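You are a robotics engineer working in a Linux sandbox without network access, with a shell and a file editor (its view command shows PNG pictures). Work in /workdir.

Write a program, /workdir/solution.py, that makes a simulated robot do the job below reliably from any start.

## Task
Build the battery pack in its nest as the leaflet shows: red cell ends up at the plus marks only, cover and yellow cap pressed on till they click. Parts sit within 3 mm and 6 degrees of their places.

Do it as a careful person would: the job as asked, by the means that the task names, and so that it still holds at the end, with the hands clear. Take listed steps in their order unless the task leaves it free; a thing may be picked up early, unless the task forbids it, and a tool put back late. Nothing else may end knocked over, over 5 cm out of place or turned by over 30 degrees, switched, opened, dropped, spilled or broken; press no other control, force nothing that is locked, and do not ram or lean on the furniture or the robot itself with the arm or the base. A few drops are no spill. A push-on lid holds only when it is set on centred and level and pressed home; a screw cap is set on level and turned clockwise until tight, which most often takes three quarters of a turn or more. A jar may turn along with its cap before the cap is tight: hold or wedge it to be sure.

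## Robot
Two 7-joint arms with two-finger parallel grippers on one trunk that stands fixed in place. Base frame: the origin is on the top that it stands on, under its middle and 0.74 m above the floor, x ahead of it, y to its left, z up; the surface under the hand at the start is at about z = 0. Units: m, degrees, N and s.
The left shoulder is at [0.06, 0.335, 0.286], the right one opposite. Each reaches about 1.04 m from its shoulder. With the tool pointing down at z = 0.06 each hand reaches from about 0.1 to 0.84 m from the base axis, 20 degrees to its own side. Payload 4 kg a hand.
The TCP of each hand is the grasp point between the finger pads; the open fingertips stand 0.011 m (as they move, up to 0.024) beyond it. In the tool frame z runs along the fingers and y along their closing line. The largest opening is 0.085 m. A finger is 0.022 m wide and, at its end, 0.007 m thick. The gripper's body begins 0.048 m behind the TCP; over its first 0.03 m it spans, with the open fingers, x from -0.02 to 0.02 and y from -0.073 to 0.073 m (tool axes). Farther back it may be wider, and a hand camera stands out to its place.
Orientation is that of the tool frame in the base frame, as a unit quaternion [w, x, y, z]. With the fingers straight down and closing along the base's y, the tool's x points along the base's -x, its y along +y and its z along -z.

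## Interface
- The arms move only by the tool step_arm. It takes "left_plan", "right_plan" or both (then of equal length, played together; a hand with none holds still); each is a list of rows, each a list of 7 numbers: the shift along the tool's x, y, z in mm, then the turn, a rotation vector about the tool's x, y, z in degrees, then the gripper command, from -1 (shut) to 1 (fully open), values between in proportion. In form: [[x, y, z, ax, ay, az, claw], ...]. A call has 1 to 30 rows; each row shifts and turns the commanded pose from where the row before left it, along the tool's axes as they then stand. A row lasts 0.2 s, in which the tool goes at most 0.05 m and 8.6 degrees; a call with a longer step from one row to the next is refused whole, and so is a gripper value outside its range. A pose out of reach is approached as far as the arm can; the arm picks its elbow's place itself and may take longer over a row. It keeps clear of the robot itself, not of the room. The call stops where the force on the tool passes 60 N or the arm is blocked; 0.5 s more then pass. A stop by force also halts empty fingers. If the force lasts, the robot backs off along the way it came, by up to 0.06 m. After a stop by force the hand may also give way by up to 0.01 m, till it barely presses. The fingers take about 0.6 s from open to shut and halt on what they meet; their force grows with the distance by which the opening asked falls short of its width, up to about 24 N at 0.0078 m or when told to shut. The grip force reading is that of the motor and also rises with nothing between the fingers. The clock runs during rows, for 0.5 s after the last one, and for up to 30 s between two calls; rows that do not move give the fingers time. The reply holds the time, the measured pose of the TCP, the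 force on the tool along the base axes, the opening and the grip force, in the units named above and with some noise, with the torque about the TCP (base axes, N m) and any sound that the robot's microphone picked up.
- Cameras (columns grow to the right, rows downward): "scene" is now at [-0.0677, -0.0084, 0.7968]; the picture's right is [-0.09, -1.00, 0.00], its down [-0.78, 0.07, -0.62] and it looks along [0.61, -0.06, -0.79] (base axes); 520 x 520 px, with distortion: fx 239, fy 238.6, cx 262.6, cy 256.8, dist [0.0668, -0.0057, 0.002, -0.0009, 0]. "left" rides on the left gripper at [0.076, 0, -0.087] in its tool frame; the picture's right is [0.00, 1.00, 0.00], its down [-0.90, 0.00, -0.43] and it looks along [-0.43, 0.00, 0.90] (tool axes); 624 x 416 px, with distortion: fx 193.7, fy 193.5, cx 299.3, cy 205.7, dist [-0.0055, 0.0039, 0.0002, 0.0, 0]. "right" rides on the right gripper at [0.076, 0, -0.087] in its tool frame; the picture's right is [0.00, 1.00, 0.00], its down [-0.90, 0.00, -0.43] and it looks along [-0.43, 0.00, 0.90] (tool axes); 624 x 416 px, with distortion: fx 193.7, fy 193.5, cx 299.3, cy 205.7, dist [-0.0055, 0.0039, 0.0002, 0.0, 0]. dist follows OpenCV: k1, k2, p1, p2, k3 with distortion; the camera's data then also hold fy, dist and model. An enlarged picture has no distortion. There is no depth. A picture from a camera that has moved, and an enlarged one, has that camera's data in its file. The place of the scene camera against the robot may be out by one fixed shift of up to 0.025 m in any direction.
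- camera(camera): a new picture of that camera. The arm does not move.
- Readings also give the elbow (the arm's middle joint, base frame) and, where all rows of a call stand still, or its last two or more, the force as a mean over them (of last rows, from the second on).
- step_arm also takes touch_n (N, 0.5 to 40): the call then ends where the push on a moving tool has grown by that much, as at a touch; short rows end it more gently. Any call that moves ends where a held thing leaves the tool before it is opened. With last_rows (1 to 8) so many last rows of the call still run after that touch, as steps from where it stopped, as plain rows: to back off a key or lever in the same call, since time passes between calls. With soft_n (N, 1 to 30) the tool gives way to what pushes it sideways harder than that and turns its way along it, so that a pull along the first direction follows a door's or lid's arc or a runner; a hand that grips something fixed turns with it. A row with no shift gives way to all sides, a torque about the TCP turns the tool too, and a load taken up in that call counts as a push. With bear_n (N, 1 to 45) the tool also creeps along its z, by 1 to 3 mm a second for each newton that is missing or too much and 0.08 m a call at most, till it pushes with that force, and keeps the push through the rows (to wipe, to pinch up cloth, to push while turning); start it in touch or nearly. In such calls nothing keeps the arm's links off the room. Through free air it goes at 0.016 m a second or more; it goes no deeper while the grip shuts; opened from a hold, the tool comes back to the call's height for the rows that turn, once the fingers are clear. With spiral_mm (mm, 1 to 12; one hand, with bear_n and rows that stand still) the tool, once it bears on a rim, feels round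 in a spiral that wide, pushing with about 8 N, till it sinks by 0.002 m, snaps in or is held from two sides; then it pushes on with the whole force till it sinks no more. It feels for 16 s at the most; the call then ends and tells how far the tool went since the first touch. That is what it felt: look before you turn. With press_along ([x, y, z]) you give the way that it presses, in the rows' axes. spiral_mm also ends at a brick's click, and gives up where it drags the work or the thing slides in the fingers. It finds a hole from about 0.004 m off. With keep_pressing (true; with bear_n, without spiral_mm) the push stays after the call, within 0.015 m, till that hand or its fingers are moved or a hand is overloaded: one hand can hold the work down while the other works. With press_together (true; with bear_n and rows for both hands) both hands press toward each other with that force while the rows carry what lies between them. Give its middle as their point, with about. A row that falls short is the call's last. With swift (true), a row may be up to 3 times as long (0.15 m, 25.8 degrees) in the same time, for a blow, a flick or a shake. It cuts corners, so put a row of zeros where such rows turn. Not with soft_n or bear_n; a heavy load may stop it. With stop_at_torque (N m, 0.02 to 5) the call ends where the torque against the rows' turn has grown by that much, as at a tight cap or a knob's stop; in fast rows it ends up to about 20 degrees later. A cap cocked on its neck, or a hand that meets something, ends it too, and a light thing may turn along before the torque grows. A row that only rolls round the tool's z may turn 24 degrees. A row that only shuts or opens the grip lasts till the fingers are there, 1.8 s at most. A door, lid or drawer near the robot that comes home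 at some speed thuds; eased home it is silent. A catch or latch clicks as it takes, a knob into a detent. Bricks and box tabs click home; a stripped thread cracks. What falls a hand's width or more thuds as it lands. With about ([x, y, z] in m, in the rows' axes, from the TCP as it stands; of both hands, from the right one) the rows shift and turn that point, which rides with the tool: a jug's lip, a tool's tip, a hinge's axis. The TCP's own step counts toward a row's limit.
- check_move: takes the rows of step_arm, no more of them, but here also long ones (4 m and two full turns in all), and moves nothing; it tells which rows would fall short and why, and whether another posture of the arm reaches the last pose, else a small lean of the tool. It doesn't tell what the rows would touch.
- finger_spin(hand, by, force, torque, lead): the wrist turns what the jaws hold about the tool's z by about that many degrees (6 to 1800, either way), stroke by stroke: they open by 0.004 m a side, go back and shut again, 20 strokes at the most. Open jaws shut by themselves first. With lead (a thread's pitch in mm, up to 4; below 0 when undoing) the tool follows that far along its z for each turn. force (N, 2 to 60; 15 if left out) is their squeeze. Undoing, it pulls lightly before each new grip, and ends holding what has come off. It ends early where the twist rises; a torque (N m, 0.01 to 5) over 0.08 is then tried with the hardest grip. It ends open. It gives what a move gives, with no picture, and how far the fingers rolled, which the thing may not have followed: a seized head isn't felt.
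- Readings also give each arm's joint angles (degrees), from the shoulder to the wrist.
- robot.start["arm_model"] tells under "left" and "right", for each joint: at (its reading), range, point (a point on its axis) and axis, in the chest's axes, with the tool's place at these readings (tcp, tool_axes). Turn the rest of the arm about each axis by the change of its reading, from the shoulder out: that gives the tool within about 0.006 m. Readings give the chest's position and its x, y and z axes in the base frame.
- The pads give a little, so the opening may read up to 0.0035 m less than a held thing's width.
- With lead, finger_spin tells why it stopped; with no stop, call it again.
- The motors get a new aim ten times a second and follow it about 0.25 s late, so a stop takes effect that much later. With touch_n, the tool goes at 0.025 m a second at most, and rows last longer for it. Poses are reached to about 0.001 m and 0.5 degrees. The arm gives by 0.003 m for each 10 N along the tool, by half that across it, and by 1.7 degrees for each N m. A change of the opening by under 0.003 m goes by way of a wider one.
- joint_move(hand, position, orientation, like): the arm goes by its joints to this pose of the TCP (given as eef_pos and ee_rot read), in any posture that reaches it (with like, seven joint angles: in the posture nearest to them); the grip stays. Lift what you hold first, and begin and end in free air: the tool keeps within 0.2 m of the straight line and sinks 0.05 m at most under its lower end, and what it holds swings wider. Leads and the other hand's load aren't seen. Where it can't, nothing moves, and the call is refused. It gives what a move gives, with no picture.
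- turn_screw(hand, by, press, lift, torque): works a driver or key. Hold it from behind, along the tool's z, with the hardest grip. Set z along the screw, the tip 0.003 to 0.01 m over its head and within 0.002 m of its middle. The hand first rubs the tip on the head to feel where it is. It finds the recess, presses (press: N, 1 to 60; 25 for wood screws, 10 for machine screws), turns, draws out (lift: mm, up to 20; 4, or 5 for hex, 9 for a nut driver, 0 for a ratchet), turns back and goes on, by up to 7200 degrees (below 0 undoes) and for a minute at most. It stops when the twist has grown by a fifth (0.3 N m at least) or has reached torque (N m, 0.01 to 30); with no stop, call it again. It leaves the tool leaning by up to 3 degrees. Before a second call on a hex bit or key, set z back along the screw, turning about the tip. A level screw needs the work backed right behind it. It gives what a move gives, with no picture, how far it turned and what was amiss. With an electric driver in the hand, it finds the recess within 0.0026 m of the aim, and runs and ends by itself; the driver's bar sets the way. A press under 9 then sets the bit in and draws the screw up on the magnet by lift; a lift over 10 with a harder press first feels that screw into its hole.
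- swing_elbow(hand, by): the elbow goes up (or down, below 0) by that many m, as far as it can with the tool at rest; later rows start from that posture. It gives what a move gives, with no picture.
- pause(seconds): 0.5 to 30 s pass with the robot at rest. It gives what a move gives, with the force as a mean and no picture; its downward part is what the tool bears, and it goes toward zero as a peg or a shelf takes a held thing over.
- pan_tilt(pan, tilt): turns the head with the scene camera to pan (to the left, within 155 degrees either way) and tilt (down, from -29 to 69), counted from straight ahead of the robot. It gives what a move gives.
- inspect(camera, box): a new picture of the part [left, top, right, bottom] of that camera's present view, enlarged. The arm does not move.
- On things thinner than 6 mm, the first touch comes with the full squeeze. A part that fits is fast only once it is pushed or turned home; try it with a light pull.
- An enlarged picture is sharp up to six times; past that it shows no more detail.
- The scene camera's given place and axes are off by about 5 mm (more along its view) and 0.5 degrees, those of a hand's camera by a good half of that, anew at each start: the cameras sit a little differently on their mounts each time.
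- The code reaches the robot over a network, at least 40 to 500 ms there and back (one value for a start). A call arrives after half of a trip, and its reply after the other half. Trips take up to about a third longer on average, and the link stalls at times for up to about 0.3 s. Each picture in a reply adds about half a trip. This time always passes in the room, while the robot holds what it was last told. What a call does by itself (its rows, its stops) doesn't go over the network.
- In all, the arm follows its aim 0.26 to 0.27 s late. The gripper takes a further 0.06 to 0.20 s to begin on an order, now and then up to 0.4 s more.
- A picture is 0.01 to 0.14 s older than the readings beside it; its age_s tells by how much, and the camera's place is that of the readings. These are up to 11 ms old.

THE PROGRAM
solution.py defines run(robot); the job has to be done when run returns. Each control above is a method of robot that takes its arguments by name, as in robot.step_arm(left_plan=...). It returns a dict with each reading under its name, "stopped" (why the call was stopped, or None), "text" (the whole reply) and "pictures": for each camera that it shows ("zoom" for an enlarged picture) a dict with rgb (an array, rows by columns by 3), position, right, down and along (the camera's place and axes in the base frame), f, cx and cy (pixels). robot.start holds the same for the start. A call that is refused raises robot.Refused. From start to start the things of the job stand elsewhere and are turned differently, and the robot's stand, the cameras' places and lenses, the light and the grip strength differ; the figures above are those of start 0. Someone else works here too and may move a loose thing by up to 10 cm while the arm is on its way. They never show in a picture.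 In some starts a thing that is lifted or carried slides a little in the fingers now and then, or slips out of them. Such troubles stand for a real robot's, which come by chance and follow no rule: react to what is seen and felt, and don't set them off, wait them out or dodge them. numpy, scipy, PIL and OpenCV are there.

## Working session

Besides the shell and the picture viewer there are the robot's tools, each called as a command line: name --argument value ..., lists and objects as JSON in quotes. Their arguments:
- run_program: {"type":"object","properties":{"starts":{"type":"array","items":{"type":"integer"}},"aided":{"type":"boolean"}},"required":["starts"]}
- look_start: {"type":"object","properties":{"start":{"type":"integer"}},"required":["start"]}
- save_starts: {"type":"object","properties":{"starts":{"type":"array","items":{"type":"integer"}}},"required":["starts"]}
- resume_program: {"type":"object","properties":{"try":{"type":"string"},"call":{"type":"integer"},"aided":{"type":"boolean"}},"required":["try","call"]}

Start 0 reads:
clock: 0.0
left_eef_pos: [0.4399, 0.1339, 0.2989]
left_ee_rot: [0.0, 0.0, 1.0, 0.0]
left_wrist_force: [-0.2, -0.4, -0.3]
left_ft_torque: [-0.01, -0.02, -0.01]
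left_gripper_width: 0.0855
left_finger_force: 0.0
left_joint angles: [-0.9, 21.8, -40.6, 86.6, 14.4, 76.9, 139.1]
left_elbow: [0.2112, 0.3383, 0.6761]
right_eef_pos: [0.543, -0.3851, 0.2462]
right_ee_rot: [0.001, -0.001, 1.0, 0.0]
right_wrist_force: [0.0, 0.7, -0.2]
right_ft_torque: [0.0, 0.01, 0.0]
right_gripper_width: 0.0851
right_finger_force: 0.0
right_joint angles: [25.5, 33.6, 54.2, 84.2, -27.6, 76.1, -149.3]
right_elbow: [0.2767, -0.235, 0.6358]
chest position: [-0.0001, -0.0, 0.2857]
chest axes: [[1.0, 0.0004, 0.0], [-0.0004, 1.0, 0.0], [0.0, 0.0, 1.0]]
head pan, tilt: [-5.2, 52.0]
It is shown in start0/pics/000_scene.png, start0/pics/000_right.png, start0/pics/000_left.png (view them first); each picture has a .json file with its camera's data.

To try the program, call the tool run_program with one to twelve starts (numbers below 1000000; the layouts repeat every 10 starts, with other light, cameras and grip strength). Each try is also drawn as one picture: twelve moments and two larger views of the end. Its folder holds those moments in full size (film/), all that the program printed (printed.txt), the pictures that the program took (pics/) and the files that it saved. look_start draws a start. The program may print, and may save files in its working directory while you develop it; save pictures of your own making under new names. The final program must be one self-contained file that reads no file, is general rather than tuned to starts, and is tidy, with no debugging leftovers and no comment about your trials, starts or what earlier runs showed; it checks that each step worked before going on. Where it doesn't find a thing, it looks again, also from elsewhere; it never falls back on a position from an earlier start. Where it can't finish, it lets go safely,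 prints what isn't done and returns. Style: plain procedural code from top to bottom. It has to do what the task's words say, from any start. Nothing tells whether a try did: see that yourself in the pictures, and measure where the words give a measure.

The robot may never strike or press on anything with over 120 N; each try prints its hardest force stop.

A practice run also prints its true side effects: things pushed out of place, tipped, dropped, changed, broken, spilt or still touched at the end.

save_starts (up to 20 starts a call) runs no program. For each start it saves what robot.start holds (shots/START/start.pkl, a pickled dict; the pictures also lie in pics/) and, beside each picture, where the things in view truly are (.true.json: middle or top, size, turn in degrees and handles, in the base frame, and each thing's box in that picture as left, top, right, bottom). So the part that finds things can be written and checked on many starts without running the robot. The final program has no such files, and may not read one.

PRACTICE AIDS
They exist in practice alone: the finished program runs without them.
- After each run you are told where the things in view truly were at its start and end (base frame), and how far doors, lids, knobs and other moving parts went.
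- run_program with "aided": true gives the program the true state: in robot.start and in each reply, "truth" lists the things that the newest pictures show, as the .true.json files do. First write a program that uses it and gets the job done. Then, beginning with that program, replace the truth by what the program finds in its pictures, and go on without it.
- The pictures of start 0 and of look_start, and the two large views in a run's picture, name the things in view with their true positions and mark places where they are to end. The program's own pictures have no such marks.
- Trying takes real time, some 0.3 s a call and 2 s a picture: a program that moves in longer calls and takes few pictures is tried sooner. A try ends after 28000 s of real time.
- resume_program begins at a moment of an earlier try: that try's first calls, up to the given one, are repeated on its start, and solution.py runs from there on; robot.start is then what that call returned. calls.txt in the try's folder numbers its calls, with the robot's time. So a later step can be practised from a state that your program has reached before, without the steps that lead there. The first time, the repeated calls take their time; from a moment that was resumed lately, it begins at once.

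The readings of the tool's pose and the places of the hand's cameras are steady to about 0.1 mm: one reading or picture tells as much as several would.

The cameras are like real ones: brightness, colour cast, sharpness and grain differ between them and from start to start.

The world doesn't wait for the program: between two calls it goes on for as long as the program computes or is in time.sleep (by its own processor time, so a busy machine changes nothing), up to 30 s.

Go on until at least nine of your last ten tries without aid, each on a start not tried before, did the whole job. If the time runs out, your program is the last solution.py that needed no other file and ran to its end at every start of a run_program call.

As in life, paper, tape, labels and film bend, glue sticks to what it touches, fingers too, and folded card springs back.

```bash
cd /workdir; ls -laR . | head -50; for f in start0/pics/*.json; do echo $f; cat $f; echo; done; nproc; free -g
```

```text
.:
total 16
drwxr-xr-x  4 agent agent 4096 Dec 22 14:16 .
drwxr-xr-x 22 root  root  4096 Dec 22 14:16 ..
drwxr-xr-x  2 agent agent 4096 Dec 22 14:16 pics
drwxr-xr-x  3 agent agent 4096 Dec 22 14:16 start0

./pics:
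total 8
drwxr-xr-x 2 agent agent 4096 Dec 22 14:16 .
drwxr-xr-x 4 agent agent 4096 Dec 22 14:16 ..

./start0:
total 12
drwxr-xr-x 3 agent agent 4096 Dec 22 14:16 .
drwxr-xr-x 4 agent agent 4096 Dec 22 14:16 ..
drwxr-xr-x 2 agent agent 4096 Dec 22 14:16 pics

./start0/pics:
total 1080
drwxr-xr-x 2 agent agent   4096 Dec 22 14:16 .
drwxr-xr-x 3 agent agent   4096 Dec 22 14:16 ..
-rw-r--r-- 1 agent agent    271 Jan  1  1970 000_left.json
-rw-r--r-- 1 agent agent 351142 Jan  1  1970 000_left.png
-rw-r--r-- 1 agent agent    272 Jan  1  1970 000_right.json
-rw-r--r-- 1 agent agent 353097 Jan  1  1970 000_right.png
-rw-r--r-- 1 agent agent    278 Jan  1  1970 000_scene.json
-rw-r--r-- 1 agent agent 375657 Jan  1  1970 000_scene.png
start0/pics/000_left.json
{"position": [0.3626, 0.134, 0.3852], "right": [-0.0001, 1.0, -0.0015], "down": [0.9029, 0.0007, 0.4299], "along": [0.4299, -0.0012, -0.9029], "f": 193.7, "cx": 299.3, "cy": 205.7, "fy": 193.5, "dist": [-0.0055, 0.0039, 0.0002, 0.0, 0], "model": "radial", "age_s": 0.081}
start0/pics/000_right.json
{"position": [0.4676, -0.3848, 0.3329], "right": [-0.0005, 1.0, -0.0012], "down": [0.9022, 0.001, 0.4313], "along": [0.4313, -0.0009, -0.9022], "f": 193.7, "cx": 299.3, "cy": 205.7, "fy": 193.5, "dist": [-0.0055, 0.0039, 0.0002, 0.0, 0], "model": "radial", "age_s": 0.108}
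start0/pics/000_scene.json
{"position": [-0.0677, -0.0084, 0.7968], "right": [-0.0904, -0.9959, 0.0], "down": [-0.7845, 0.0712, -0.616], "along": [0.6134, -0.0557, -0.7878], "f": 239.0, "cx": 262.6, "cy": 256.8, "fy": 238.6, "dist": [0.0668, -0.0057, 0.002, -0.0009, 0], "model": "radial", "age_s": 0.107}
2
               total        used        free      shared  buff/cache   available
Mem:               3           0           3           0           0           3
Swap:              0           0           0
```

View /workdir/start0/pics/000_scene.png

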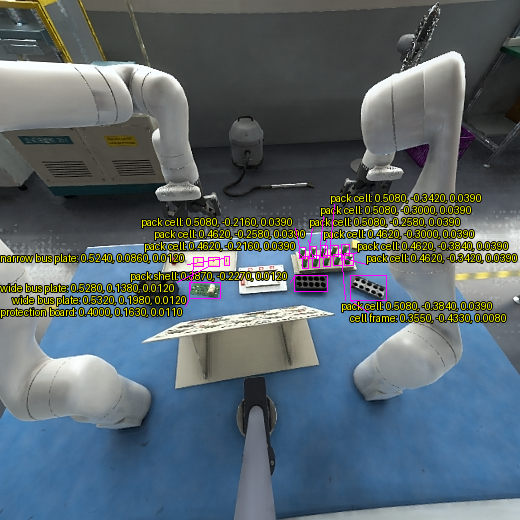

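View /workdir/start0/pics/000_right.png

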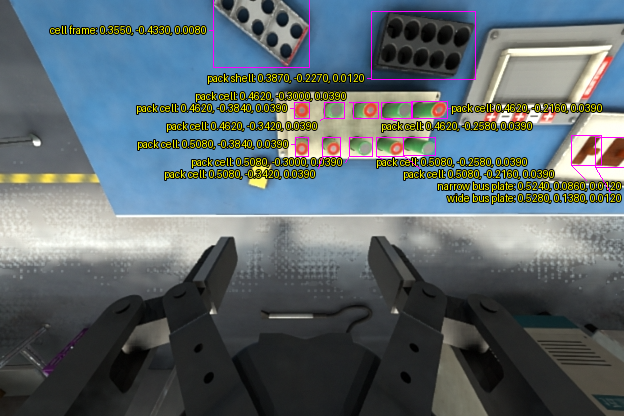

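View /workdir/start0/pics/000_left.png

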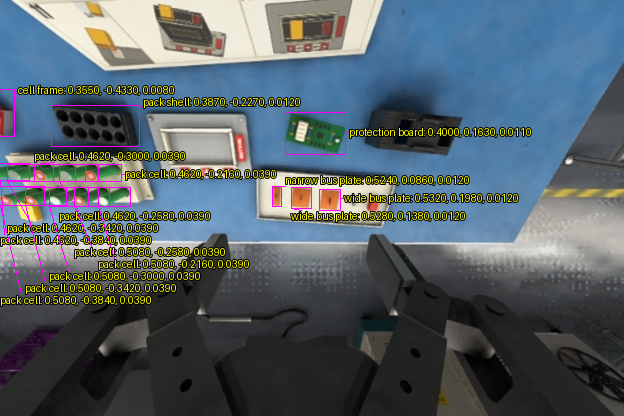

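save_starts --starts '[0,1,2,3,4,5,6,7,8,9]'

```text
shots/0: start.pkl, pics/000_scene.true.json, pics/000_right.true.json, pics/000_left.true.json
shots/1: start.pkl, pics/000_scene.true.json, pics/000_right.true.json, pics/000_left.true.json
shots/2: start.pkl, pics/000_scene.true.json, pics/000_right.true.json, pics/000_left.true.json
shots/3: start.pkl, pics/000_scene.true.json, pics/000_right.true.json, pics/000_left.true.json
shots/4: start.pkl, pics/000_scene.true.json, pics/000_right.true.json, pics/000_left.true.json
shots/5: start.pkl, pics/000_scene.true.json, pics/000_right.true.json, pics/000_left.true.json
shots/6: start.pkl, pics/000_scene.true.json, pics/000_right.true.json, pics/000_left.true.json
shots/7: start.pkl, pics/000_scene.true.json, pics/000_right.true.json, pics/000_left.true.json
shots/8: start.pkl, pics/000_scene.true.json, pics/000_right.true.json, pics/000_left.true.json
shots/9: start.pkl, pics/000_scene.true.json, pics/000_right.true.json, pics/000_left.true.json
```

```bash
cd /workdir; ls -R shots | head -40; for f in shots/0/pics/*.true.json; do echo $f; cat $f; echo; done; python3 -c "
import pickle
d=pickle.load(open('shots/0/start.pkl','rb'))
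for k,v in d.items():
    if k!='pictures': print(k,v)
print({k:list(v.keys()) for k,v in d['pictures'].items()})
"; python3 -V; pip list 2>/dev/null
```

```text
shots:
0
1
2
3
4
5
6
7
8
9

shots/0:
pics
start.pkl

shots/0/pics:
000_left.json
000_left.png
000_left.true.json
000_right.json
000_right.png
000_right.true.json
000_scene.json
000_scene.png
000_scene.true.json

shots/1:
pics
start.pkl

shots/1/pics:
000_left.json
000_left.png
000_left.true.json
000_right.json
000_right.png
000_right.true.json
000_scene.json
000_scene.png
shots/0/pics/000_left.true.json
{"time_s": 0.0, "things": [{"name": "pack shell", "centre": [0.387, -0.227, 0.012], "size": [0.113, 0.056, 0.024], "yaw": 84.0, "tilt": 0, "foot_top_z": [0.0, 0.024], "box": [51, 105, 139, 146]}, {"name": "pack cell", "centre": [0.462, -0.216, 0.039], "size": [0.018, 0.018, 0.065], "yaw": 90.0, "tilt": 0, "foot_top_z": [0.006, 0.071], "box": [85, 164, 121, 181]}, {"name": "pack cell", "centre": [0.462, -0.3, 0.039], "size": [0.018, 0.018, 0.065], "yaw": 90.0, "tilt": 0, "foot_top_z": [0.006, 0.071], "box": [34, 164, 75, 181]}, {"name": "pack cell", "centre": [0.462, -0.258, 0.039], "size": [0.018, 0.018, 0.065], "yaw": 90.0, "tilt": 180, "foot_top_z": [0.006, 0.071], "box": [59, 164, 98, 181]}, {"name": "pack cell", "centre": [0.462, -0.342, 0.039], "size": [0.018, 0.018, 0.065], "yaw": 90.0, "tilt": 180, "foot_top_z": [0.006, 0.071], "box": [7, 164, 53, 181]}, {"name": "pack cell", "centre": [0.462, -0.384, 0.039], "size": [0.018, 0.018, 0.065], "yaw": 90.0, "tilt": 0, "foot_top_z": [0.006, 0.071], "box": [-20, 163, 29, 180]}, {"name": "pack cell", "centre": [0.508, -0.258, 0.039], "size": [0.018, 0.018, 0.065], "yaw": 90.0, "tilt": 0, "foot_top_z": [0.006, 0.071], "box": [74, 187, 109, 206]}, {"name": "pack cell",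 "centre": [0.508, -0.216, 0.039], "size": [0.018, 0.018, 0.065], "yaw": 90.0, "tilt": 180, "foot_top_z": [0.006, 0.071], "box": [98, 187, 130, 206]}, {"name": "pack cell", "centre": [0.508, -0.3, 0.039], "size": [0.018, 0.018, 0.065], "yaw": 90.0, "tilt": 180, "foot_top_z": [0.006, 0.071], "box": [49, 187, 88, 206]}, {"name": "pack cell", "centre": [0.508, -0.342, 0.039], "size": [0.018, 0.018, 0.065], "yaw": 90.0, "tilt": 0, "foot_top_z": [0.006, 0.071], "box": [25, 187, 66, 205]}, {"name": "pack cell", "centre": [0.508, -0.384, 0.039], "size": [0.018, 0.018, 0.065], "yaw": 90.0, "tilt": 0, "foot_top_z": [0.006, 0.071], "box": [-1, 186, 44, 205]}, {"name": "cell frame", "centre": [0.355, -0.433, 0.008], "size": [0.108, 0.05, 0.016], "yaw": 55.0, "tilt": 0, "foot_top_z": [0.0, 0.016], "box": [-29, 89, 14, 136]}, {"name": "narrow bus plate", "centre": [0.524, 0.086, 0.012], "size": [0.017, 0.045, 0.016], "yaw": 86.0, "tilt": 0, "foot_top_z": [0.004, 0.02], "box": [272, 186, 281, 206]}, {"name": "wide bus plate", "centre": [0.528, 0.138, 0.012], "size": [0.039, 0.045, 0.016], "yaw": 86.0, "tilt": 0, "foot_top_z": [0.004, 0.02], "box": [291, 187, 311, 208]}, {"name": "wide bus plate", "centre": [0.532, 0.198, 0.012], "size": [0.039, 0.045, 0.016], "yaw": 86.0, "tilt": 0, "foot_top_z": [0.004, 0.02], "box": [319, 189, 340, 210]}, {"name": "protection board", "centre": [0.4, 0.163, 0.011], "size": [0.104, 0.049, 0.022], "yaw": 76.0, "tilt": 0, "foot_top_z": [0.0, 0.022], "box": [285, 112, 345, 154]}]}
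shots/0/pics/000_right.true.json
{"time_s": 0.0, "things": [{"name": "pack shell", "centre": [0.387, -0.227, 0.012], "size": [0.113, 0.056, 0.024], "yaw": 84.0, "tilt": 0, "foot_top_z": [0.0, 0.024], "box": [371, 11, 475, 79]}, {"name": "pack cell", "centre": [0.462, -0.216, 0.039], "size": [0.018, 0.018, 0.065], "yaw": 90.0, "tilt": 0, "foot_top_z": [0.006, 0.071], "box": [411, 101, 447, 118]}, {"name": "pack cell", "centre": [0.462, -0.3, 0.039], "size": [0.018, 0.018, 0.065], "yaw": 90.0, "tilt": 0, "foot_top_z": [0.006, 0.071], "box": [353, 102, 378, 118]}, {"name": "pack cell", "centre": [0.462, -0.258, 0.039], "size": [0.018, 0.018, 0.065], "yaw": 90.0, "tilt": 180, "foot_top_z": [0.006, 0.071], "box": [381, 102, 412, 118]}, {"name": "pack cell", "centre": [0.462, -0.342, 0.039], "size": [0.018, 0.018, 0.065], "yaw": 90.0, "tilt": 180, "foot_top_z": [0.006, 0.071], "box": [324, 102, 344, 118]}, {"name": "pack cell", "centre": [0.462, -0.384, 0.039], "size": [0.018, 0.018, 0.065], "yaw": 90.0, "tilt": 0, "foot_top_z": [0.006, 0.071], "box": [294, 102, 309, 118]}, {"name": "pack cell", "centre": [0.508, -0.258, 0.039], "size": [0.018, 0.018, 0.065], "yaw": 90.0, "tilt": 0, "foot_top_z": [0.006, 0.071], "box": [376, 137, 403, 156]}, {"name": "pack cell", "centre": [0.508, -0.216, 0.039], "size": [0.018, 0.018, 0.065], "yaw": 90.0, "tilt": 180, "foot_top_z": [0.006, 0.071], "box": [403, 137, 435, 155]}, {"name": "pack cell", "centre": [0.508, -0.3, 0.039], "size": [0.018, 0.018, 0.065], "yaw": 90.0, "tilt": 180, "foot_top_z": [0.006, 0.071], "box": [349, 137, 372, 156]}, {"name": "pack cell", "centre": [0.508, -0.342, 0.039], "size": [0.018, 0.018, 0.065], "yaw": 90.0, "tilt": 0, "foot_top_z": [0.006, 0.071], "box": [322, 137, 340, 156]}, {"name": "pack cell", "centre":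 [0.508, -0.384, 0.039], "size": [0.018, 0.018, 0.065], "yaw": 90.0, "tilt": 0, "foot_top_z": [0.006, 0.071], "box": [295, 137, 308, 156]}, {"name": "cell frame", "centre": [0.355, -0.433, 0.008], "size": [0.108, 0.05, 0.016], "yaw": 55.0, "tilt": 0, "foot_top_z": [0.0, 0.016], "box": [213, -7, 309, 67]}, {"name": "narrow bus plate", "centre": [0.524, 0.086, 0.012], "size": [0.017, 0.045, 0.016], "yaw": 86.0, "tilt": 0, "foot_top_z": [0.004, 0.02], "box": [571, 135, 601, 165]}, {"name": "wide bus plate", "centre": [0.528, 0.138, 0.012], "size": [0.039, 0.045, 0.016], "yaw": 86.0, "tilt": 0, "foot_top_z": [0.004, 0.02], "box": [595, 137, 626, 167]}, {"name": "wide bus plate", "centre": [0.532, 0.198, 0.012], "size": [0.039, 0.045, 0.016], "yaw": 86.0, "tilt": 0, "foot_top_z": [0.004, 0.02]}, {"name": "protection board", "centre": [0.4, 0.163, 0.011], "size": [0.104, 0.049, 0.022], "yaw": 76.0, "tilt": 0, "foot_top_z": [0.0, 0.022]}]}
shots/0/pics/000_scene.true.json
{"time_s": 0.0, "things": [{"name": "pack shell", "centre": [0.387, -0.227, 0.012], "size": [0.113, 0.056, 0.024], "yaw": 84.0, "tilt": 0, "foot_top_z": [0.0, 0.024], "box": [294, 275, 327, 291]}, {"name": "pack cell", "centre": [0.462, -0.216, 0.039], "size": [0.018, 0.018, 0.065], "yaw": 90.0, "tilt": 0, "foot_top_z": [0.006, 0.071], "box": [302, 256, 308, 268]}, {"name": "pack cell", "centre": [0.462, -0.3, 0.039], "size": [0.018, 0.018, 0.065], "yaw": 90.0, "tilt": 0, "foot_top_z": [0.006, 0.071], "box": [323, 255, 330, 266]}, {"name": "pack cell", "centre": [0.462, -0.258, 0.039], "size": [0.018, 0.018, 0.065], "yaw": 90.0, "tilt": 180, "foot_top_z": [0.006, 0.071], "box": [312, 255, 319, 267]}, {"name": "pack cell", "centre": [0.462, -0.342, 0.039], "size": [0.018, 0.018, 0.065], "yaw": 90.0, "tilt": 180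, "foot_top_z": [0.006, 0.071], "box": [333, 254, 342, 265]}, {"name": "pack cell", "centre": [0.462, -0.384, 0.039], "size": [0.018, 0.018, 0.065], "yaw": 90.0, "tilt": 0, "foot_top_z": [0.006, 0.071], "box": [344, 253, 353, 265]}, {"name": "pack cell", "centre": [0.508, -0.258, 0.039], "size": [0.018, 0.018, 0.065], "yaw": 90.0, "tilt": 0, "foot_top_z": [0.006, 0.071], "box": [309, 246, 316, 258]}, {"name": "pack cell", "centre": [0.508, -0.216, 0.039], "size": [0.018, 0.018, 0.065], "yaw": 90.0, "tilt": 180, "foot_top_z": [0.006, 0.071], "box": [299, 247, 305, 258]}, {"name": "pack cell", "centre": [0.508, -0.3, 0.039], "size": [0.018, 0.018, 0.065], "yaw": 90.0, "tilt": 180, "foot_top_z": [0.006, 0.071], "box": [320, 245, 327, 257]}, {"name": "pack cell", "centre": [0.508, -0.342, 0.039], "size": [0.018, 0.018, 0.065], "yaw": 90.0, "tilt": 0, "foot_top_z": [0.006, 0.071], "box": [330, 245, 338, 256]}, {"name": "pack cell", "centre": [0.508, -0.384, 0.039], "size": [0.018, 0.018, 0.065], "yaw": 90.0, "tilt": 0, "foot_top_z": [0.006, 0.071], "box": [341, 244, 349, 255]}, {"name": "cell frame", "centre": [0.355, -0.433, 0.008], "size": [0.108, 0.05, 0.016], "yaw": 55.0, "tilt": 0, "foot_top_z": [0.0, 0.016], "box": [350, 275, 386, 300]}, {"name": "narrow bus plate", "centre": [0.524, 0.086, 0.012], "size": [0.017, 0.045, 0.016], "yaw": 86.0, "tilt": 0, "foot_top_z": [0.004, 0.02], "box": [224, 256, 229, 265]}, {"name": "wide bus plate", "centre": [0.528, 0.138, 0.012], "size": [0.039, 0.045, 0.016], "yaw": 86.0, "tilt": 0, "foot_top_z": [0.004, 0.02], "box": [208, 257, 219, 266]}, {"name": "wide bus plate", "centre": [0.532, 0.198, 0.012], "size": [0.039, 0.045, 0.016], "yaw": 86.0, "tilt": 0, "foot_top_z": [0.004, 0.02], "box": [193, 257, 203, 266]}, {"name": "protection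 board", "centre": [0.4, 0.163, 0.011], "size": [0.104, 0.049, 0.022], "yaw": 76.0, "tilt": 0, "foot_top_z": [0.0, 0.022], "box": [189, 282, 220, 298]}]}
stopped None
text clock: 0.0
left_eef_pos: [0.4399, 0.1339, 0.2989]
left_ee_rot: [0.0, 0.0, 1.0, 0.0]
left_wrist_force: [-0.2, -0.4, -0.3]
left_ft_torque: [-0.01, -0.02, -0.01]
left_gripper_width: 0.0855
left_finger_force: 0.0
left_joint angles: [-0.9, 21.8, -40.6, 86.6, 14.4, 76.9, 139.1]
left_elbow: [0.2112, 0.3383, 0.6761]
right_eef_pos: [0.543, -0.3851, 0.2462]
right_ee_rot: [0.001, -0.001, 1.0, 0.0]
right_wrist_force: [0.0, 0.7, -0.2]
right_ft_torque: [0.0, 0.01, 0.0]
right_gripper_width: 0.0851
right_finger_force: 0.0
right_joint angles: [25.5, 33.6, 54.2, 84.2, -27.6, 76.1, -149.3]
right_elbow: [0.2767, -0.235, 0.6358]
chest position: [-0.0001, -0.0, 0.2857]
chest axes: [[1.0, 0.0004, 0.0], [-0.0004, 1.0, 0.0], [0.0, 0.0, 1.0]]
head pan, tilt: [-5.2, 52.0]
clock 0.0
left_eef_pos [0.4399, 0.1339, 0.2989]
left_ee_rot [0.0, 0.0, 1.0, 0.0]
left_wrist_force [-0.2, -0.4, -0.3]
left_ft_torque [-0.01, -0.02, -0.01]
left_gripper_width 0.0855
left_finger_force 0.0
left_joint angles [-0.9, 21.8, -40.6, 86.6, 14.4, 76.9, 139.1]
left_elbow [0.2112, 0.3383, 0.6761]
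right_eef_pos [0.543, -0.3851, 0.2462]
right_ee_rot [0.001, -0.001, 1.0, 0.0]
right_wrist_force [0.0, 0.7, -0.2]
right_ft_torque [0.0, 0.01, 0.0]
right_gripper_width 0.0851
right_finger_force 0.0
right_joint angles [25.5, 33.6, 54.2, 84.2, -27.6, 76.1, -149.3]
right_elbow [0.2767, -0.235, 0.6358]
chest position [-0.0001, -0.0, 0.2857]
chest axes [[1.0, 0.0004, 0.0], [-0.0004, 1.0, 0.0], [0.0, 0.0, 1.0]]
head pan, tilt [-5.2, 52.0]
arm_model {'left': {'at': [-0.94, 21.82, -40.59, 86.57, 14.37, 76.93, 139.1], 'range': [[-175.0, 175.0], [-126.0, 126.0], [-175.0, 175.0], [2.0, 145.0], [-175.0, 175.0], [-117.0, 117.0], [-175.0, 175.0]], 'point': [[0.06, 0.33, -0.1283], [0.0599, 0.3354, 0.0], [0.138, 0.343, 0.1953], [0.2124, 0.3394, 0.3922], [0.3621, 0.2016, 0.3466], [0.44, 0.134, 0.3226], [0.4399, 0.1338, 0.1552]], 'axis': [[0.0, 0.0, -1.0], [-0.0164, 0.9999, 0.0], [0.3716, 0.0061, 0.9284], [0.5916, 0.7691, -0.2418], [0.7365, -0.6375, -0.2262], [0.6545, 0.7561, -0.0001], [-0.0001, -0.0001, -1.0]], 'slides': [False, False, False, False, False, False, False], 'tcp': [0.4399, 0.1338, 0.0131], 'tool_axes': [[-1.0, -0.0003, 0.0001], [-0.0003, 1.0, -0.0001], [-0.0001, -0.0001, -1.0]]}, 'right': {'at': [25.5, 33.58, 54.17, 84.24, -27.56, 76.14, -149.27], 'range': [[-175.0, 175.0], [-126.0, 126.0], [-175.0, 175.0], [2.0, 145.0], [-175.0, 175.0], [-117.0, 117.0], [-175.0, 175.0]], 'point': [[0.06, -0.33, -0.1283], [0.0623, -0.3349, 0.0], [0.1701, -0.2905, 0.1753], [0.2774, -0.2352, 0.3477], [0.4538, -0.3332, 0.2951], [0.5423, -0.3855, 0.2699], [0.5427, -0.3854, 0.1024]], 'axis': [[0.0, 0.0, 1.0], [-0.4305, 0.9026, 0.0], [-0.4992, -0.2381, -0.8331], [0.3577, 0.8191, -0.4485], [-0.8353, 0.4954, 0.2385], [0.5103, 0.86, 0.0009], [-0.0014, -0.0002, 1.0]], 'slides': [False, False, False, False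, False, False, False], 'tcp': [0.5429, -0.3853, -0.0396], 'tool_axes': [[-1.0, -0.0008, -0.0014], [-0.0008, 1.0, 0.0002], [0.0014, 0.0002, -1.0]]}}
{'scene': ['position', 'right', 'down', 'along', 'f', 'cx', 'cy', 'fy', 'dist', 'model', 'age_s', 'rgb'], 'right': ['position', 'right', 'down', 'along', 'f', 'cx', 'cy', 'fy', 'dist', 'model', 'age_s', 'rgb'], 'left': ['position', 'right', 'down', 'along', 'f', 'cx', 'cy', 'fy', 'dist', 'model', 'age_s', 'rgb']}
Python 3.13.15
```

```bash
cd /workdir; mkdir -p tmp; cat > tools.py <<'E'
import numpy as np, cv2, json, pickle
from PIL import Image
def montage(files, out, cols=2, scale=1.0):
    ims=[np.array(Image.open(f).convert('RGB')) if isinstance(f,str) else f for f in files]
    if scale!=1: ims=[cv2.resize(i,None,fx=scale,fy=scale,interpolation=cv2.INTER_CUBIC if scale>1 else cv2.INTER_AREA) for i in ims]
    h=max(i.shape[0] for i in ims); w=max(i.shape[1] for i in ims)
    rows=(len(ims)+cols-1)//cols
    M=np.zeros((rows*h,cols*w,3),np.uint8)
    for k,i in enumerate(ims):
        if i.ndim==2: i=np.dstack([i]*3)
        M[k//cols*h:k//cols*h+i.shape[0],k%cols*w:k%cols*w+i.shape[1]]=i
    Image.fromarray(M).save(out)
E
python3 -c "
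from tools import *
ims=[]
for s in range(10):
    d=pickle.load(open(f'shots/{s}/start.pkl','rb'))
    ims.append(d['pictures']['scene']['rgb'][190:400,100:440])
    print(s,d['left_eef_pos'],d['right_eef_pos'],d['head pan, tilt'],d['pictures']['scene']['position'],d['pictures']['scene']['f'],d['pictures']['left']['f'],d['pictures']['scene']['rgb'].shape,d['pictures']['left']['rgb'].shape, d['chest position'])
    for t in json.load(open(f'shots/{s}/pics/000_scene.true.json'))['things']:
        if t['name']!='pack cell': print('   ',t['name'],t['centre'],t['size'],t['yaw'],t['tilt'])
    print('   ',[(t['centre'][:2],t['tilt']) for t in json.load(open(f'shots/{s}/pics/000_scene.true.json'))['things'] if t['name']=='pack cell'])
montage(ims,'tmp/m.png',3,1.7)
"
```

```text
0 [0.4399, 0.1339, 0.2989] [0.543, -0.3851, 0.2462] [-5.2, 52.0] [-0.0677 -0.0084  0.7968] 239.0 193.7 (520, 520, 3) (416, 624, 3) [-0.0001, -0.0, 0.2857]
    pack shell [0.387, -0.227, 0.012] [0.113, 0.056, 0.024] 84.0 0
    cell frame [0.355, -0.433, 0.008] [0.108, 0.05, 0.016] 55.0 0
    narrow bus plate [0.524, 0.086, 0.012] [0.017, 0.045, 0.016] 86.0 0
    wide bus plate [0.528, 0.138, 0.012] [0.039, 0.045, 0.016] 86.0 0
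    wide bus plate [0.532, 0.198, 0.012] [0.039, 0.045, 0.016] 86.0 0
    protection board [0.4, 0.163, 0.011] [0.104, 0.049, 0.022] 76.0 0
    [([0.462, -0.216], 0), ([0.462, -0.3], 0), ([0.462, -0.258], 180), ([0.462, -0.342], 180), ([0.462, -0.384], 0), ([0.508, -0.258], 0), ([0.508, -0.216], 180), ([0.508, -0.3], 180), ([0.508, -0.342], 0), ([0.508, -0.384], 0)]Traceback (most recent call last):
  File "<string>", line 7, in <module>
    print(s,d['left_eef_pos'],d['right_eef_pos'],d['head pan, tilt'],d['pictures']['scene']['position'],d['pictures']['scene']['f'],d['pictures']['left']['f'],d['pictures']['scene']['rgb'].shape,d['pictures']['left']['rgb'].shape, d['chest position'])
                                                 ~^^^^^^^^^^^^^^^^^^
KeyError: 'head pan, tilt'
```

View /workdir/tmp/m.png

```text
The path /workdir/tmp/m.png does not exist. Please provide a valid path.
```

```bash
cd /workdir; python3 -c "
from tools import *
ims=[]
for s in range(10):
    d=pickle.load(open(f'shots/{s}/start.pkl','rb'))
    ims.append(d['pictures']['scene']['rgb'])
    print(s,d.get('left_eef_pos'),d.get('right_eef_pos'),d.get('head pan, tilt'),d['pictures']['scene']['position'],{k:(p['f'],p['rgb'].shape) for k,p in d['pictures'].items()}, d.get('chest position'))
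    if s==1: print(d['text'])
    for t in json.load(open(f'shots/{s}/pics/000_scene.true.json'))['things']:
        if t['name']!='pack cell': print('   ',t['name'],t['centre'],t['size'],t['yaw'],t['tilt'])
    print('   ',[(t['centre'][:2],t['tilt']) for t in json.load(open(f'shots/{s}/pics/000_scene.true.json'))['things'] if t['name']=='pack cell'])
montage(ims,'tmp/m.png',4,1)
"
```

```text
0 [0.4399, 0.1339, 0.2989] [0.543, -0.3851, 0.2462] [-5.2, 52.0] [-0.0677 -0.0084  0.7968] {'scene': (239.0, (520, 520, 3)), 'right': (193.7, (416, 624, 3)), 'left': (193.7, (416, 624, 3))} [-0.0001, -0.0, 0.2857]
    pack shell [0.387, -0.227, 0.012] [0.113, 0.056, 0.024] 84.0 0
    cell frame [0.355, -0.433, 0.008] [0.108, 0.05, 0.016] 55.0 0
    narrow bus plate [0.524, 0.086, 0.012] [0.017, 0.045, 0.016] 86.0 0
    wide bus plate [0.528, 0.138, 0.012] [0.039, 0.045, 0.016] 86.0 0
    wide bus plate [0.532, 0.198, 0.012] [0.039, 0.045, 0.016] 86.0 0
    protection board [0.4, 0.163, 0.011] [0.104, 0.049, 0.022] 76.0 0
    [([0.462, -0.216], 0), ([0.462, -0.3], 0), ([0.462, -0.258], 180), ([0.462, -0.342], 180), ([0.462, -0.384], 0), ([0.508, -0.258], 0), ([0.508, -0.216], 180), ([0.508, -0.3], 180), ([0.508, -0.342], 0), ([0.508, -0.384], 0)]
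1 [0.5351, 0.0946, 0.2813] [0.4352, -0.3258, 0.2428] None [2.6678 0.2219 1.2666] {'scene': (283.0, (520, 520, 3)), 'right': (193.7, (416, 624, 3)), 'left': (193.7, (416, 624, 3))} [-0.0001, -0.0001, 0.2859]
clock: 0.0
left_eef_pos: [0.5351, 0.0946, 0.2813]
left_ee_rot: [0.0, 0.0, 1.0, 0.0]
left_wrist_force: [-0.2, 0.0, -0.2]
left_ft_torque: [-0.03, -0.03, 0.04]
left_gripper_width: 0.0855
left_finger_force: 0.0
left_joint angles: [9.9, 35.1, -31.4, 67.4, 17.6, 82.1, 141.1]
left_elbow: [0.2977, 0.2941, 0.6307]
right_eef_pos: [0.4352, -0.3258, 0.2428]
right_ee_rot: [0.0, 0.0, 1.0, 0.0]
right_wrist_force: [0.6, -0.2, 0.9]
right_ft_torque: [0.02, 0.0, -0.01]
right_gripper_width: 0.0854
right_finger_force: 0.0
right_joint angles: [-51.1, 45.3, -92.5, 102.5, 45.7, 82.9, 130.5]
right_elbow: [0.2373, -0.5677, 0.5845]
chest position: [-0.0001, -0.0001, 0.2859]
chest axes: [[1.0, 0.0004, 0.0], [-0.0004, 1.0, 0.0], [0.0, 0.0, 1.0]]
    pack shell [0.389, -0.217, 0.012] [0.113, 0.056, 0.024] 107.0 0
    cell frame [0.285, -0.274, 0.008] [0.108, 0.05, 0.016] 93.0 0
    narrow bus plate [0.562, 0.079, 0.012] [0.017, 0.045, 0.016] 91.0 0
    wide bus plate [0.561, 0.131, 0.012] [0.039, 0.045, 0.016] 91.0 0
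    wide bus plate [0.56, 0.192, 0.012] [0.039, 0.045, 0.016] 91.0 0
    protection board [0.404, 0.148, 0.011] [0.104, 0.049, 0.022] 65.0 0
    [([0.462, -0.216], 0), ([0.462, -0.3], 0), ([0.462, -0.258], 180), ([0.462, -0.342], 180), ([0.462, -0.384], 0), ([0.508, -0.258], 0), ([0.508, -0.216], 180), ([0.508, -0.3], 180), ([0.508, -0.342], 0), ([0.508, -0.384], 0)]
2 [0.3678, 0.0797, 0.3383] [0.4733, -0.267, 0.3343] [-5.7, 57.7] [-0.076  -0.0085  0.7879] {'scene': (197.1, (520, 520, 3)), 'right': (193.7, (416, 624, 3)), 'left': (193.7, (416, 624, 3))} [0.0001, -0.0001, 0.2859]
    pack shell [0.382, -0.235, 0.012] [0.113, 0.056, 0.024] 107.0 0
    cell frame [0.336, -0.385, 0.008] [0.108, 0.05, 0.016] 101.0 0
    narrow bus plate [0.472, 0.159, 0.012] [0.017, 0.045, 0.016] 72.0 0
    wide bus plate [0.489, 0.208, 0.012] [0.039, 0.045, 0.016] 72.0 0
    wide bus plate [0.508, 0.266, 0.012] [0.039, 0.045, 0.016] 72.0 0
    protection board [0.362, 0.177, 0.011] [0.104, 0.049, 0.022] 90.0 0
    [([0.462, -0.216], 0), ([0.462, -0.3], 0), ([0.462, -0.258], 180), ([0.462, -0.342], 180), ([0.462, -0.384], 0), ([0.508, -0.258], 0), ([0.508, -0.216], 180), ([0.508, -0.3], 180), ([0.508, -0.342], 0), ([0.508, -0.384], 0)]
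3 [0.4444, 0.1176, 0.3192] [0.441, -0.3179, 0.2715] [-5.2, 61.4] [-0.0816 -0.0072  0.7827] {'scene': (182.1, (520, 520, 3)), 'right': (193.7, (416, 624, 3)), 'left': (193.7, (416, 624, 3))} [0.0, 0.0, 0.2858]
    pack shell [0.35, -0.228, 0.012] [0.113, 0.056, 0.024] 101.0 0
    cell frame [0.327, -0.415, 0.008] [0.108, 0.05, 0.016] 122.0 0
    narrow bus plate [0.56, 0.082, 0.012] [0.017, 0.045, 0.016] 98.0 0
    wide bus plate [0.552, 0.133, 0.012] [0.039, 0.045, 0.016] 98.0 0
    wide bus plate [0.543, 0.193, 0.012] [0.039, 0.045, 0.016] 98.0 0
    protection board [0.37, 0.169, 0.011] [0.104, 0.049, 0.022] 79.0 0
    [([0.462, -0.216], 0), ([0.462, -0.3], 0), ([0.462, -0.258], 180), ([0.462, -0.342], 180), ([0.462, -0.384], 0), ([0.508, -0.258], 0), ([0.508, -0.216], 180), ([0.508, -0.3], 180), ([0.508, -0.342], 0), ([0.508, -0.384], 0)]
4 [0.4479, 0.1046, 0.2547] [0.4353, -0.3876, 0.2556] None [1.8563 1.0662 1.411 ] {'scene': (578.5, (520, 520, 3)), 'right': (193.7, (416, 624, 3)), 'left': (193.7, (416, 624, 3))} [0.0001, -0.0, 0.2859]
    pack shell [0.386, -0.237, 0.012] [0.113, 0.056, 0.024] 83.0 0
    cell frame [0.252, -0.367, 0.008] [0.108, 0.05, 0.016] 93.0 0
    narrow bus plate [0.55, 0.006, 0.012] [0.017, 0.045, 0.016] 91.0 0
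    wide bus plate [0.549, 0.058, 0.012] [0.039, 0.045, 0.016] 91.0 0
    wide bus plate [0.549, 0.119, 0.012] [0.039, 0.045, 0.016] 91.0 0
    protection board [0.408, 0.138, 0.011] [0.104, 0.049, 0.022] 86.0 0
    [([0.462, -0.216], 0), ([0.462, -0.3], 0), ([0.462, -0.258], 180), ([0.462, -0.342], 180), ([0.462, -0.384], 0), ([0.508, -0.258], 0), ([0.508, -0.216], 180), ([0.508, -0.3], 180), ([0.508, -0.342], 0), ([0.508, -0.384], 0)]
5 [0.4208, 0.1848, 0.3348] [0.4401, -0.1331, 0.2654] None [2.1831 1.0437 1.3607] {'scene': (470.1, (520, 520, 3)), 'right': (193.7, (416, 624, 3)), 'left': (193.7, (416, 624, 3))} [-0.0001, 0.0, 0.2856]
    pack shell [0.375, -0.123, 0.012] [0.113, 0.056, 0.024] 98.0 0
    cell frame [0.326, -0.311, 0.008] [0.108, 0.05, 0.016] 77.0 0
    narrow bus plate [0.558, 0.243, 0.012] [0.017, 0.045, 0.016] 97.0 0
    wide bus plate [0.552, 0.294, 0.012] [0.039, 0.045, 0.016] 97.0 0
    wide bus plate [0.544, 0.355, 0.012] [0.039, 0.045, 0.016] 97.0 0
    protection board [0.367, 0.227, 0.011] [0.104, 0.049, 0.022] 77.0 0
    [([0.462, -0.116], 0), ([0.462, -0.2], 0), ([0.462, -0.158], 180), ([0.462, -0.242], 180), ([0.462, -0.284], 0), ([0.508, -0.158], 0), ([0.508, -0.116], 180), ([0.508, -0.2], 180), ([0.508, -0.242], 0), ([0.508, -0.284], 0)]
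6 [0.3891, 0.2455, 0.3402] [0.42, -0.1873, 0.3222] [10.4, 67.2] [-0.0922  0.0124  0.7752] {'scene': (215.3, (520, 520, 3)), 'right': (193.7, (416, 624, 3)), 'left': (193.7, (416, 624, 3))} [0.0001, 0.0001, 0.2858]
    pack shell [0.38, -0.096, 0.012] [0.113, 0.056, 0.024] 90.0 0
    cell frame [0.367, -0.31, 0.008] [0.108, 0.05, 0.016] 90.0 0
    narrow bus plate [0.483, 0.256, 0.012] [0.017, 0.045, 0.016] 78.0 0
    wide bus plate [0.494, 0.307, 0.012] [0.039, 0.045, 0.016] 78.0 0
    wide bus plate [0.506, 0.367, 0.012] [0.039, 0.045, 0.016] 78.0 0
    protection board [0.365, 0.255, 0.011] [0.104, 0.049, 0.022] 93.0 0
    [([0.462, -0.116], 0), ([0.462, -0.2], 0), ([0.462, -0.158], 180), ([0.462, -0.242], 180), ([0.462, -0.284], 0), ([0.508, -0.158], 0), ([0.508, -0.116], 180), ([0.508, -0.2], 180), ([0.508, -0.242], 0), ([0.508, -0.284], 0)]
7 [0.4193, 0.1885, 0.2969] [0.4363, -0.1456, 0.3228] [7.5, 50.4] [-0.0659  0.0124  0.7994] {'scene': (219.3, (520, 520, 3)), 'right': (193.7, (416, 624, 3)), 'left': (193.7, (416, 624, 3))} [0.0001, -0.0001, 0.2859]
    pack shell [0.348, -0.064, 0.012] [0.113, 0.056, 0.024] 114.0 0
    cell frame [0.289, -0.313, 0.008] [0.108, 0.05, 0.016] 79.0 0
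    narrow bus plate [0.461, 0.245, 0.012] [0.017, 0.045, 0.016] 87.0 0
    wide bus plate [0.463, 0.297, 0.012] [0.039, 0.045, 0.016] 87.0 0
    wide bus plate [0.466, 0.358, 0.012] [0.039, 0.045, 0.016] 87.0 0
    protection board [0.328, 0.158, 0.011] [0.104, 0.049, 0.022] 97.0 0
    [([0.462, -0.116], 0), ([0.462, -0.2], 0), ([0.462, -0.158], 180), ([0.462, -0.242], 180), ([0.462, -0.284], 0), ([0.508, -0.158], 0), ([0.508, -0.116], 180), ([0.508, -0.2], 180), ([0.508, -0.242], 0), ([0.508, -0.284], 0)]
8 [0.4491, 0.099, 0.2418] [0.4218, -0.3431, 0.273] None [1.9651 1.0196 1.57  ] {'scene': (512.9, (520, 520, 3)), 'right': (193.7, (416, 624, 3)), 'left': (193.7, (416, 624, 3))} [0.0001, -0.0, 0.2857]
    pack shell [0.384, -0.244, 0.012] [0.113, 0.056, 0.024] 74.0 0
    cell frame [0.275, -0.351, 0.008] [0.108, 0.05, 0.016] 72.0 0
    narrow bus plate [0.562, 0.07, 0.012] [0.017, 0.045, 0.016] 113.0 0
    wide bus plate [0.542, 0.118, 0.012] [0.039, 0.045, 0.016] 113.0 0
    wide bus plate [0.518, 0.174, 0.012] [0.039, 0.045, 0.016] 113.0 0
    protection board [0.365, 0.099, 0.011] [0.104, 0.049, 0.022] 83.0 0
    [([0.462, -0.216], 0), ([0.462, -0.3], 0), ([0.462, -0.258], 180), ([0.462, -0.342], 180), ([0.462, -0.384], 0), ([0.508, -0.258], 0), ([0.508, -0.216], 180), ([0.508, -0.3], 180), ([0.508, -0.342], 0), ([0.508, -0.384], 0)]
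9 [0.3754, 0.0213, 0.2709] [0.4782, -0.4054, 0.2605] None [2.26   0.3158 1.5931] {'scene': (315.1, (520, 520, 3)), 'right': (193.7, (416, 624, 3)), 'left': (193.7, (416, 624, 3))} [0.0001, -0.0, 0.2857]
    pack shell [0.328, -0.332, 0.012] [0.113, 0.056, 0.024] 105.0 0
    cell frame [0.336, -0.5, 0.008] [0.108, 0.05, 0.016] 59.0 0
    narrow bus plate [0.504, -0.004, 0.012] [0.017, 0.045, 0.016] 85.0 0
    wide bus plate [0.508, 0.048, 0.012] [0.039, 0.045, 0.016] 85.0 0
    wide bus plate [0.513, 0.109, 0.012] [0.039, 0.045, 0.016] 85.0 0
    protection board [0.374, 0.059, 0.011] [0.104, 0.049, 0.022] 76.0 0
    [([0.462, -0.316], 0), ([0.462, -0.4], 0), ([0.462, -0.358], 180), ([0.462, -0.442], 180), ([0.462, -0.484], 0), ([0.508, -0.358], 0), ([0.508, -0.316], 180), ([0.508, -0.4], 180), ([0.508, -0.442], 0), ([0.508, -0.484], 0)]
```

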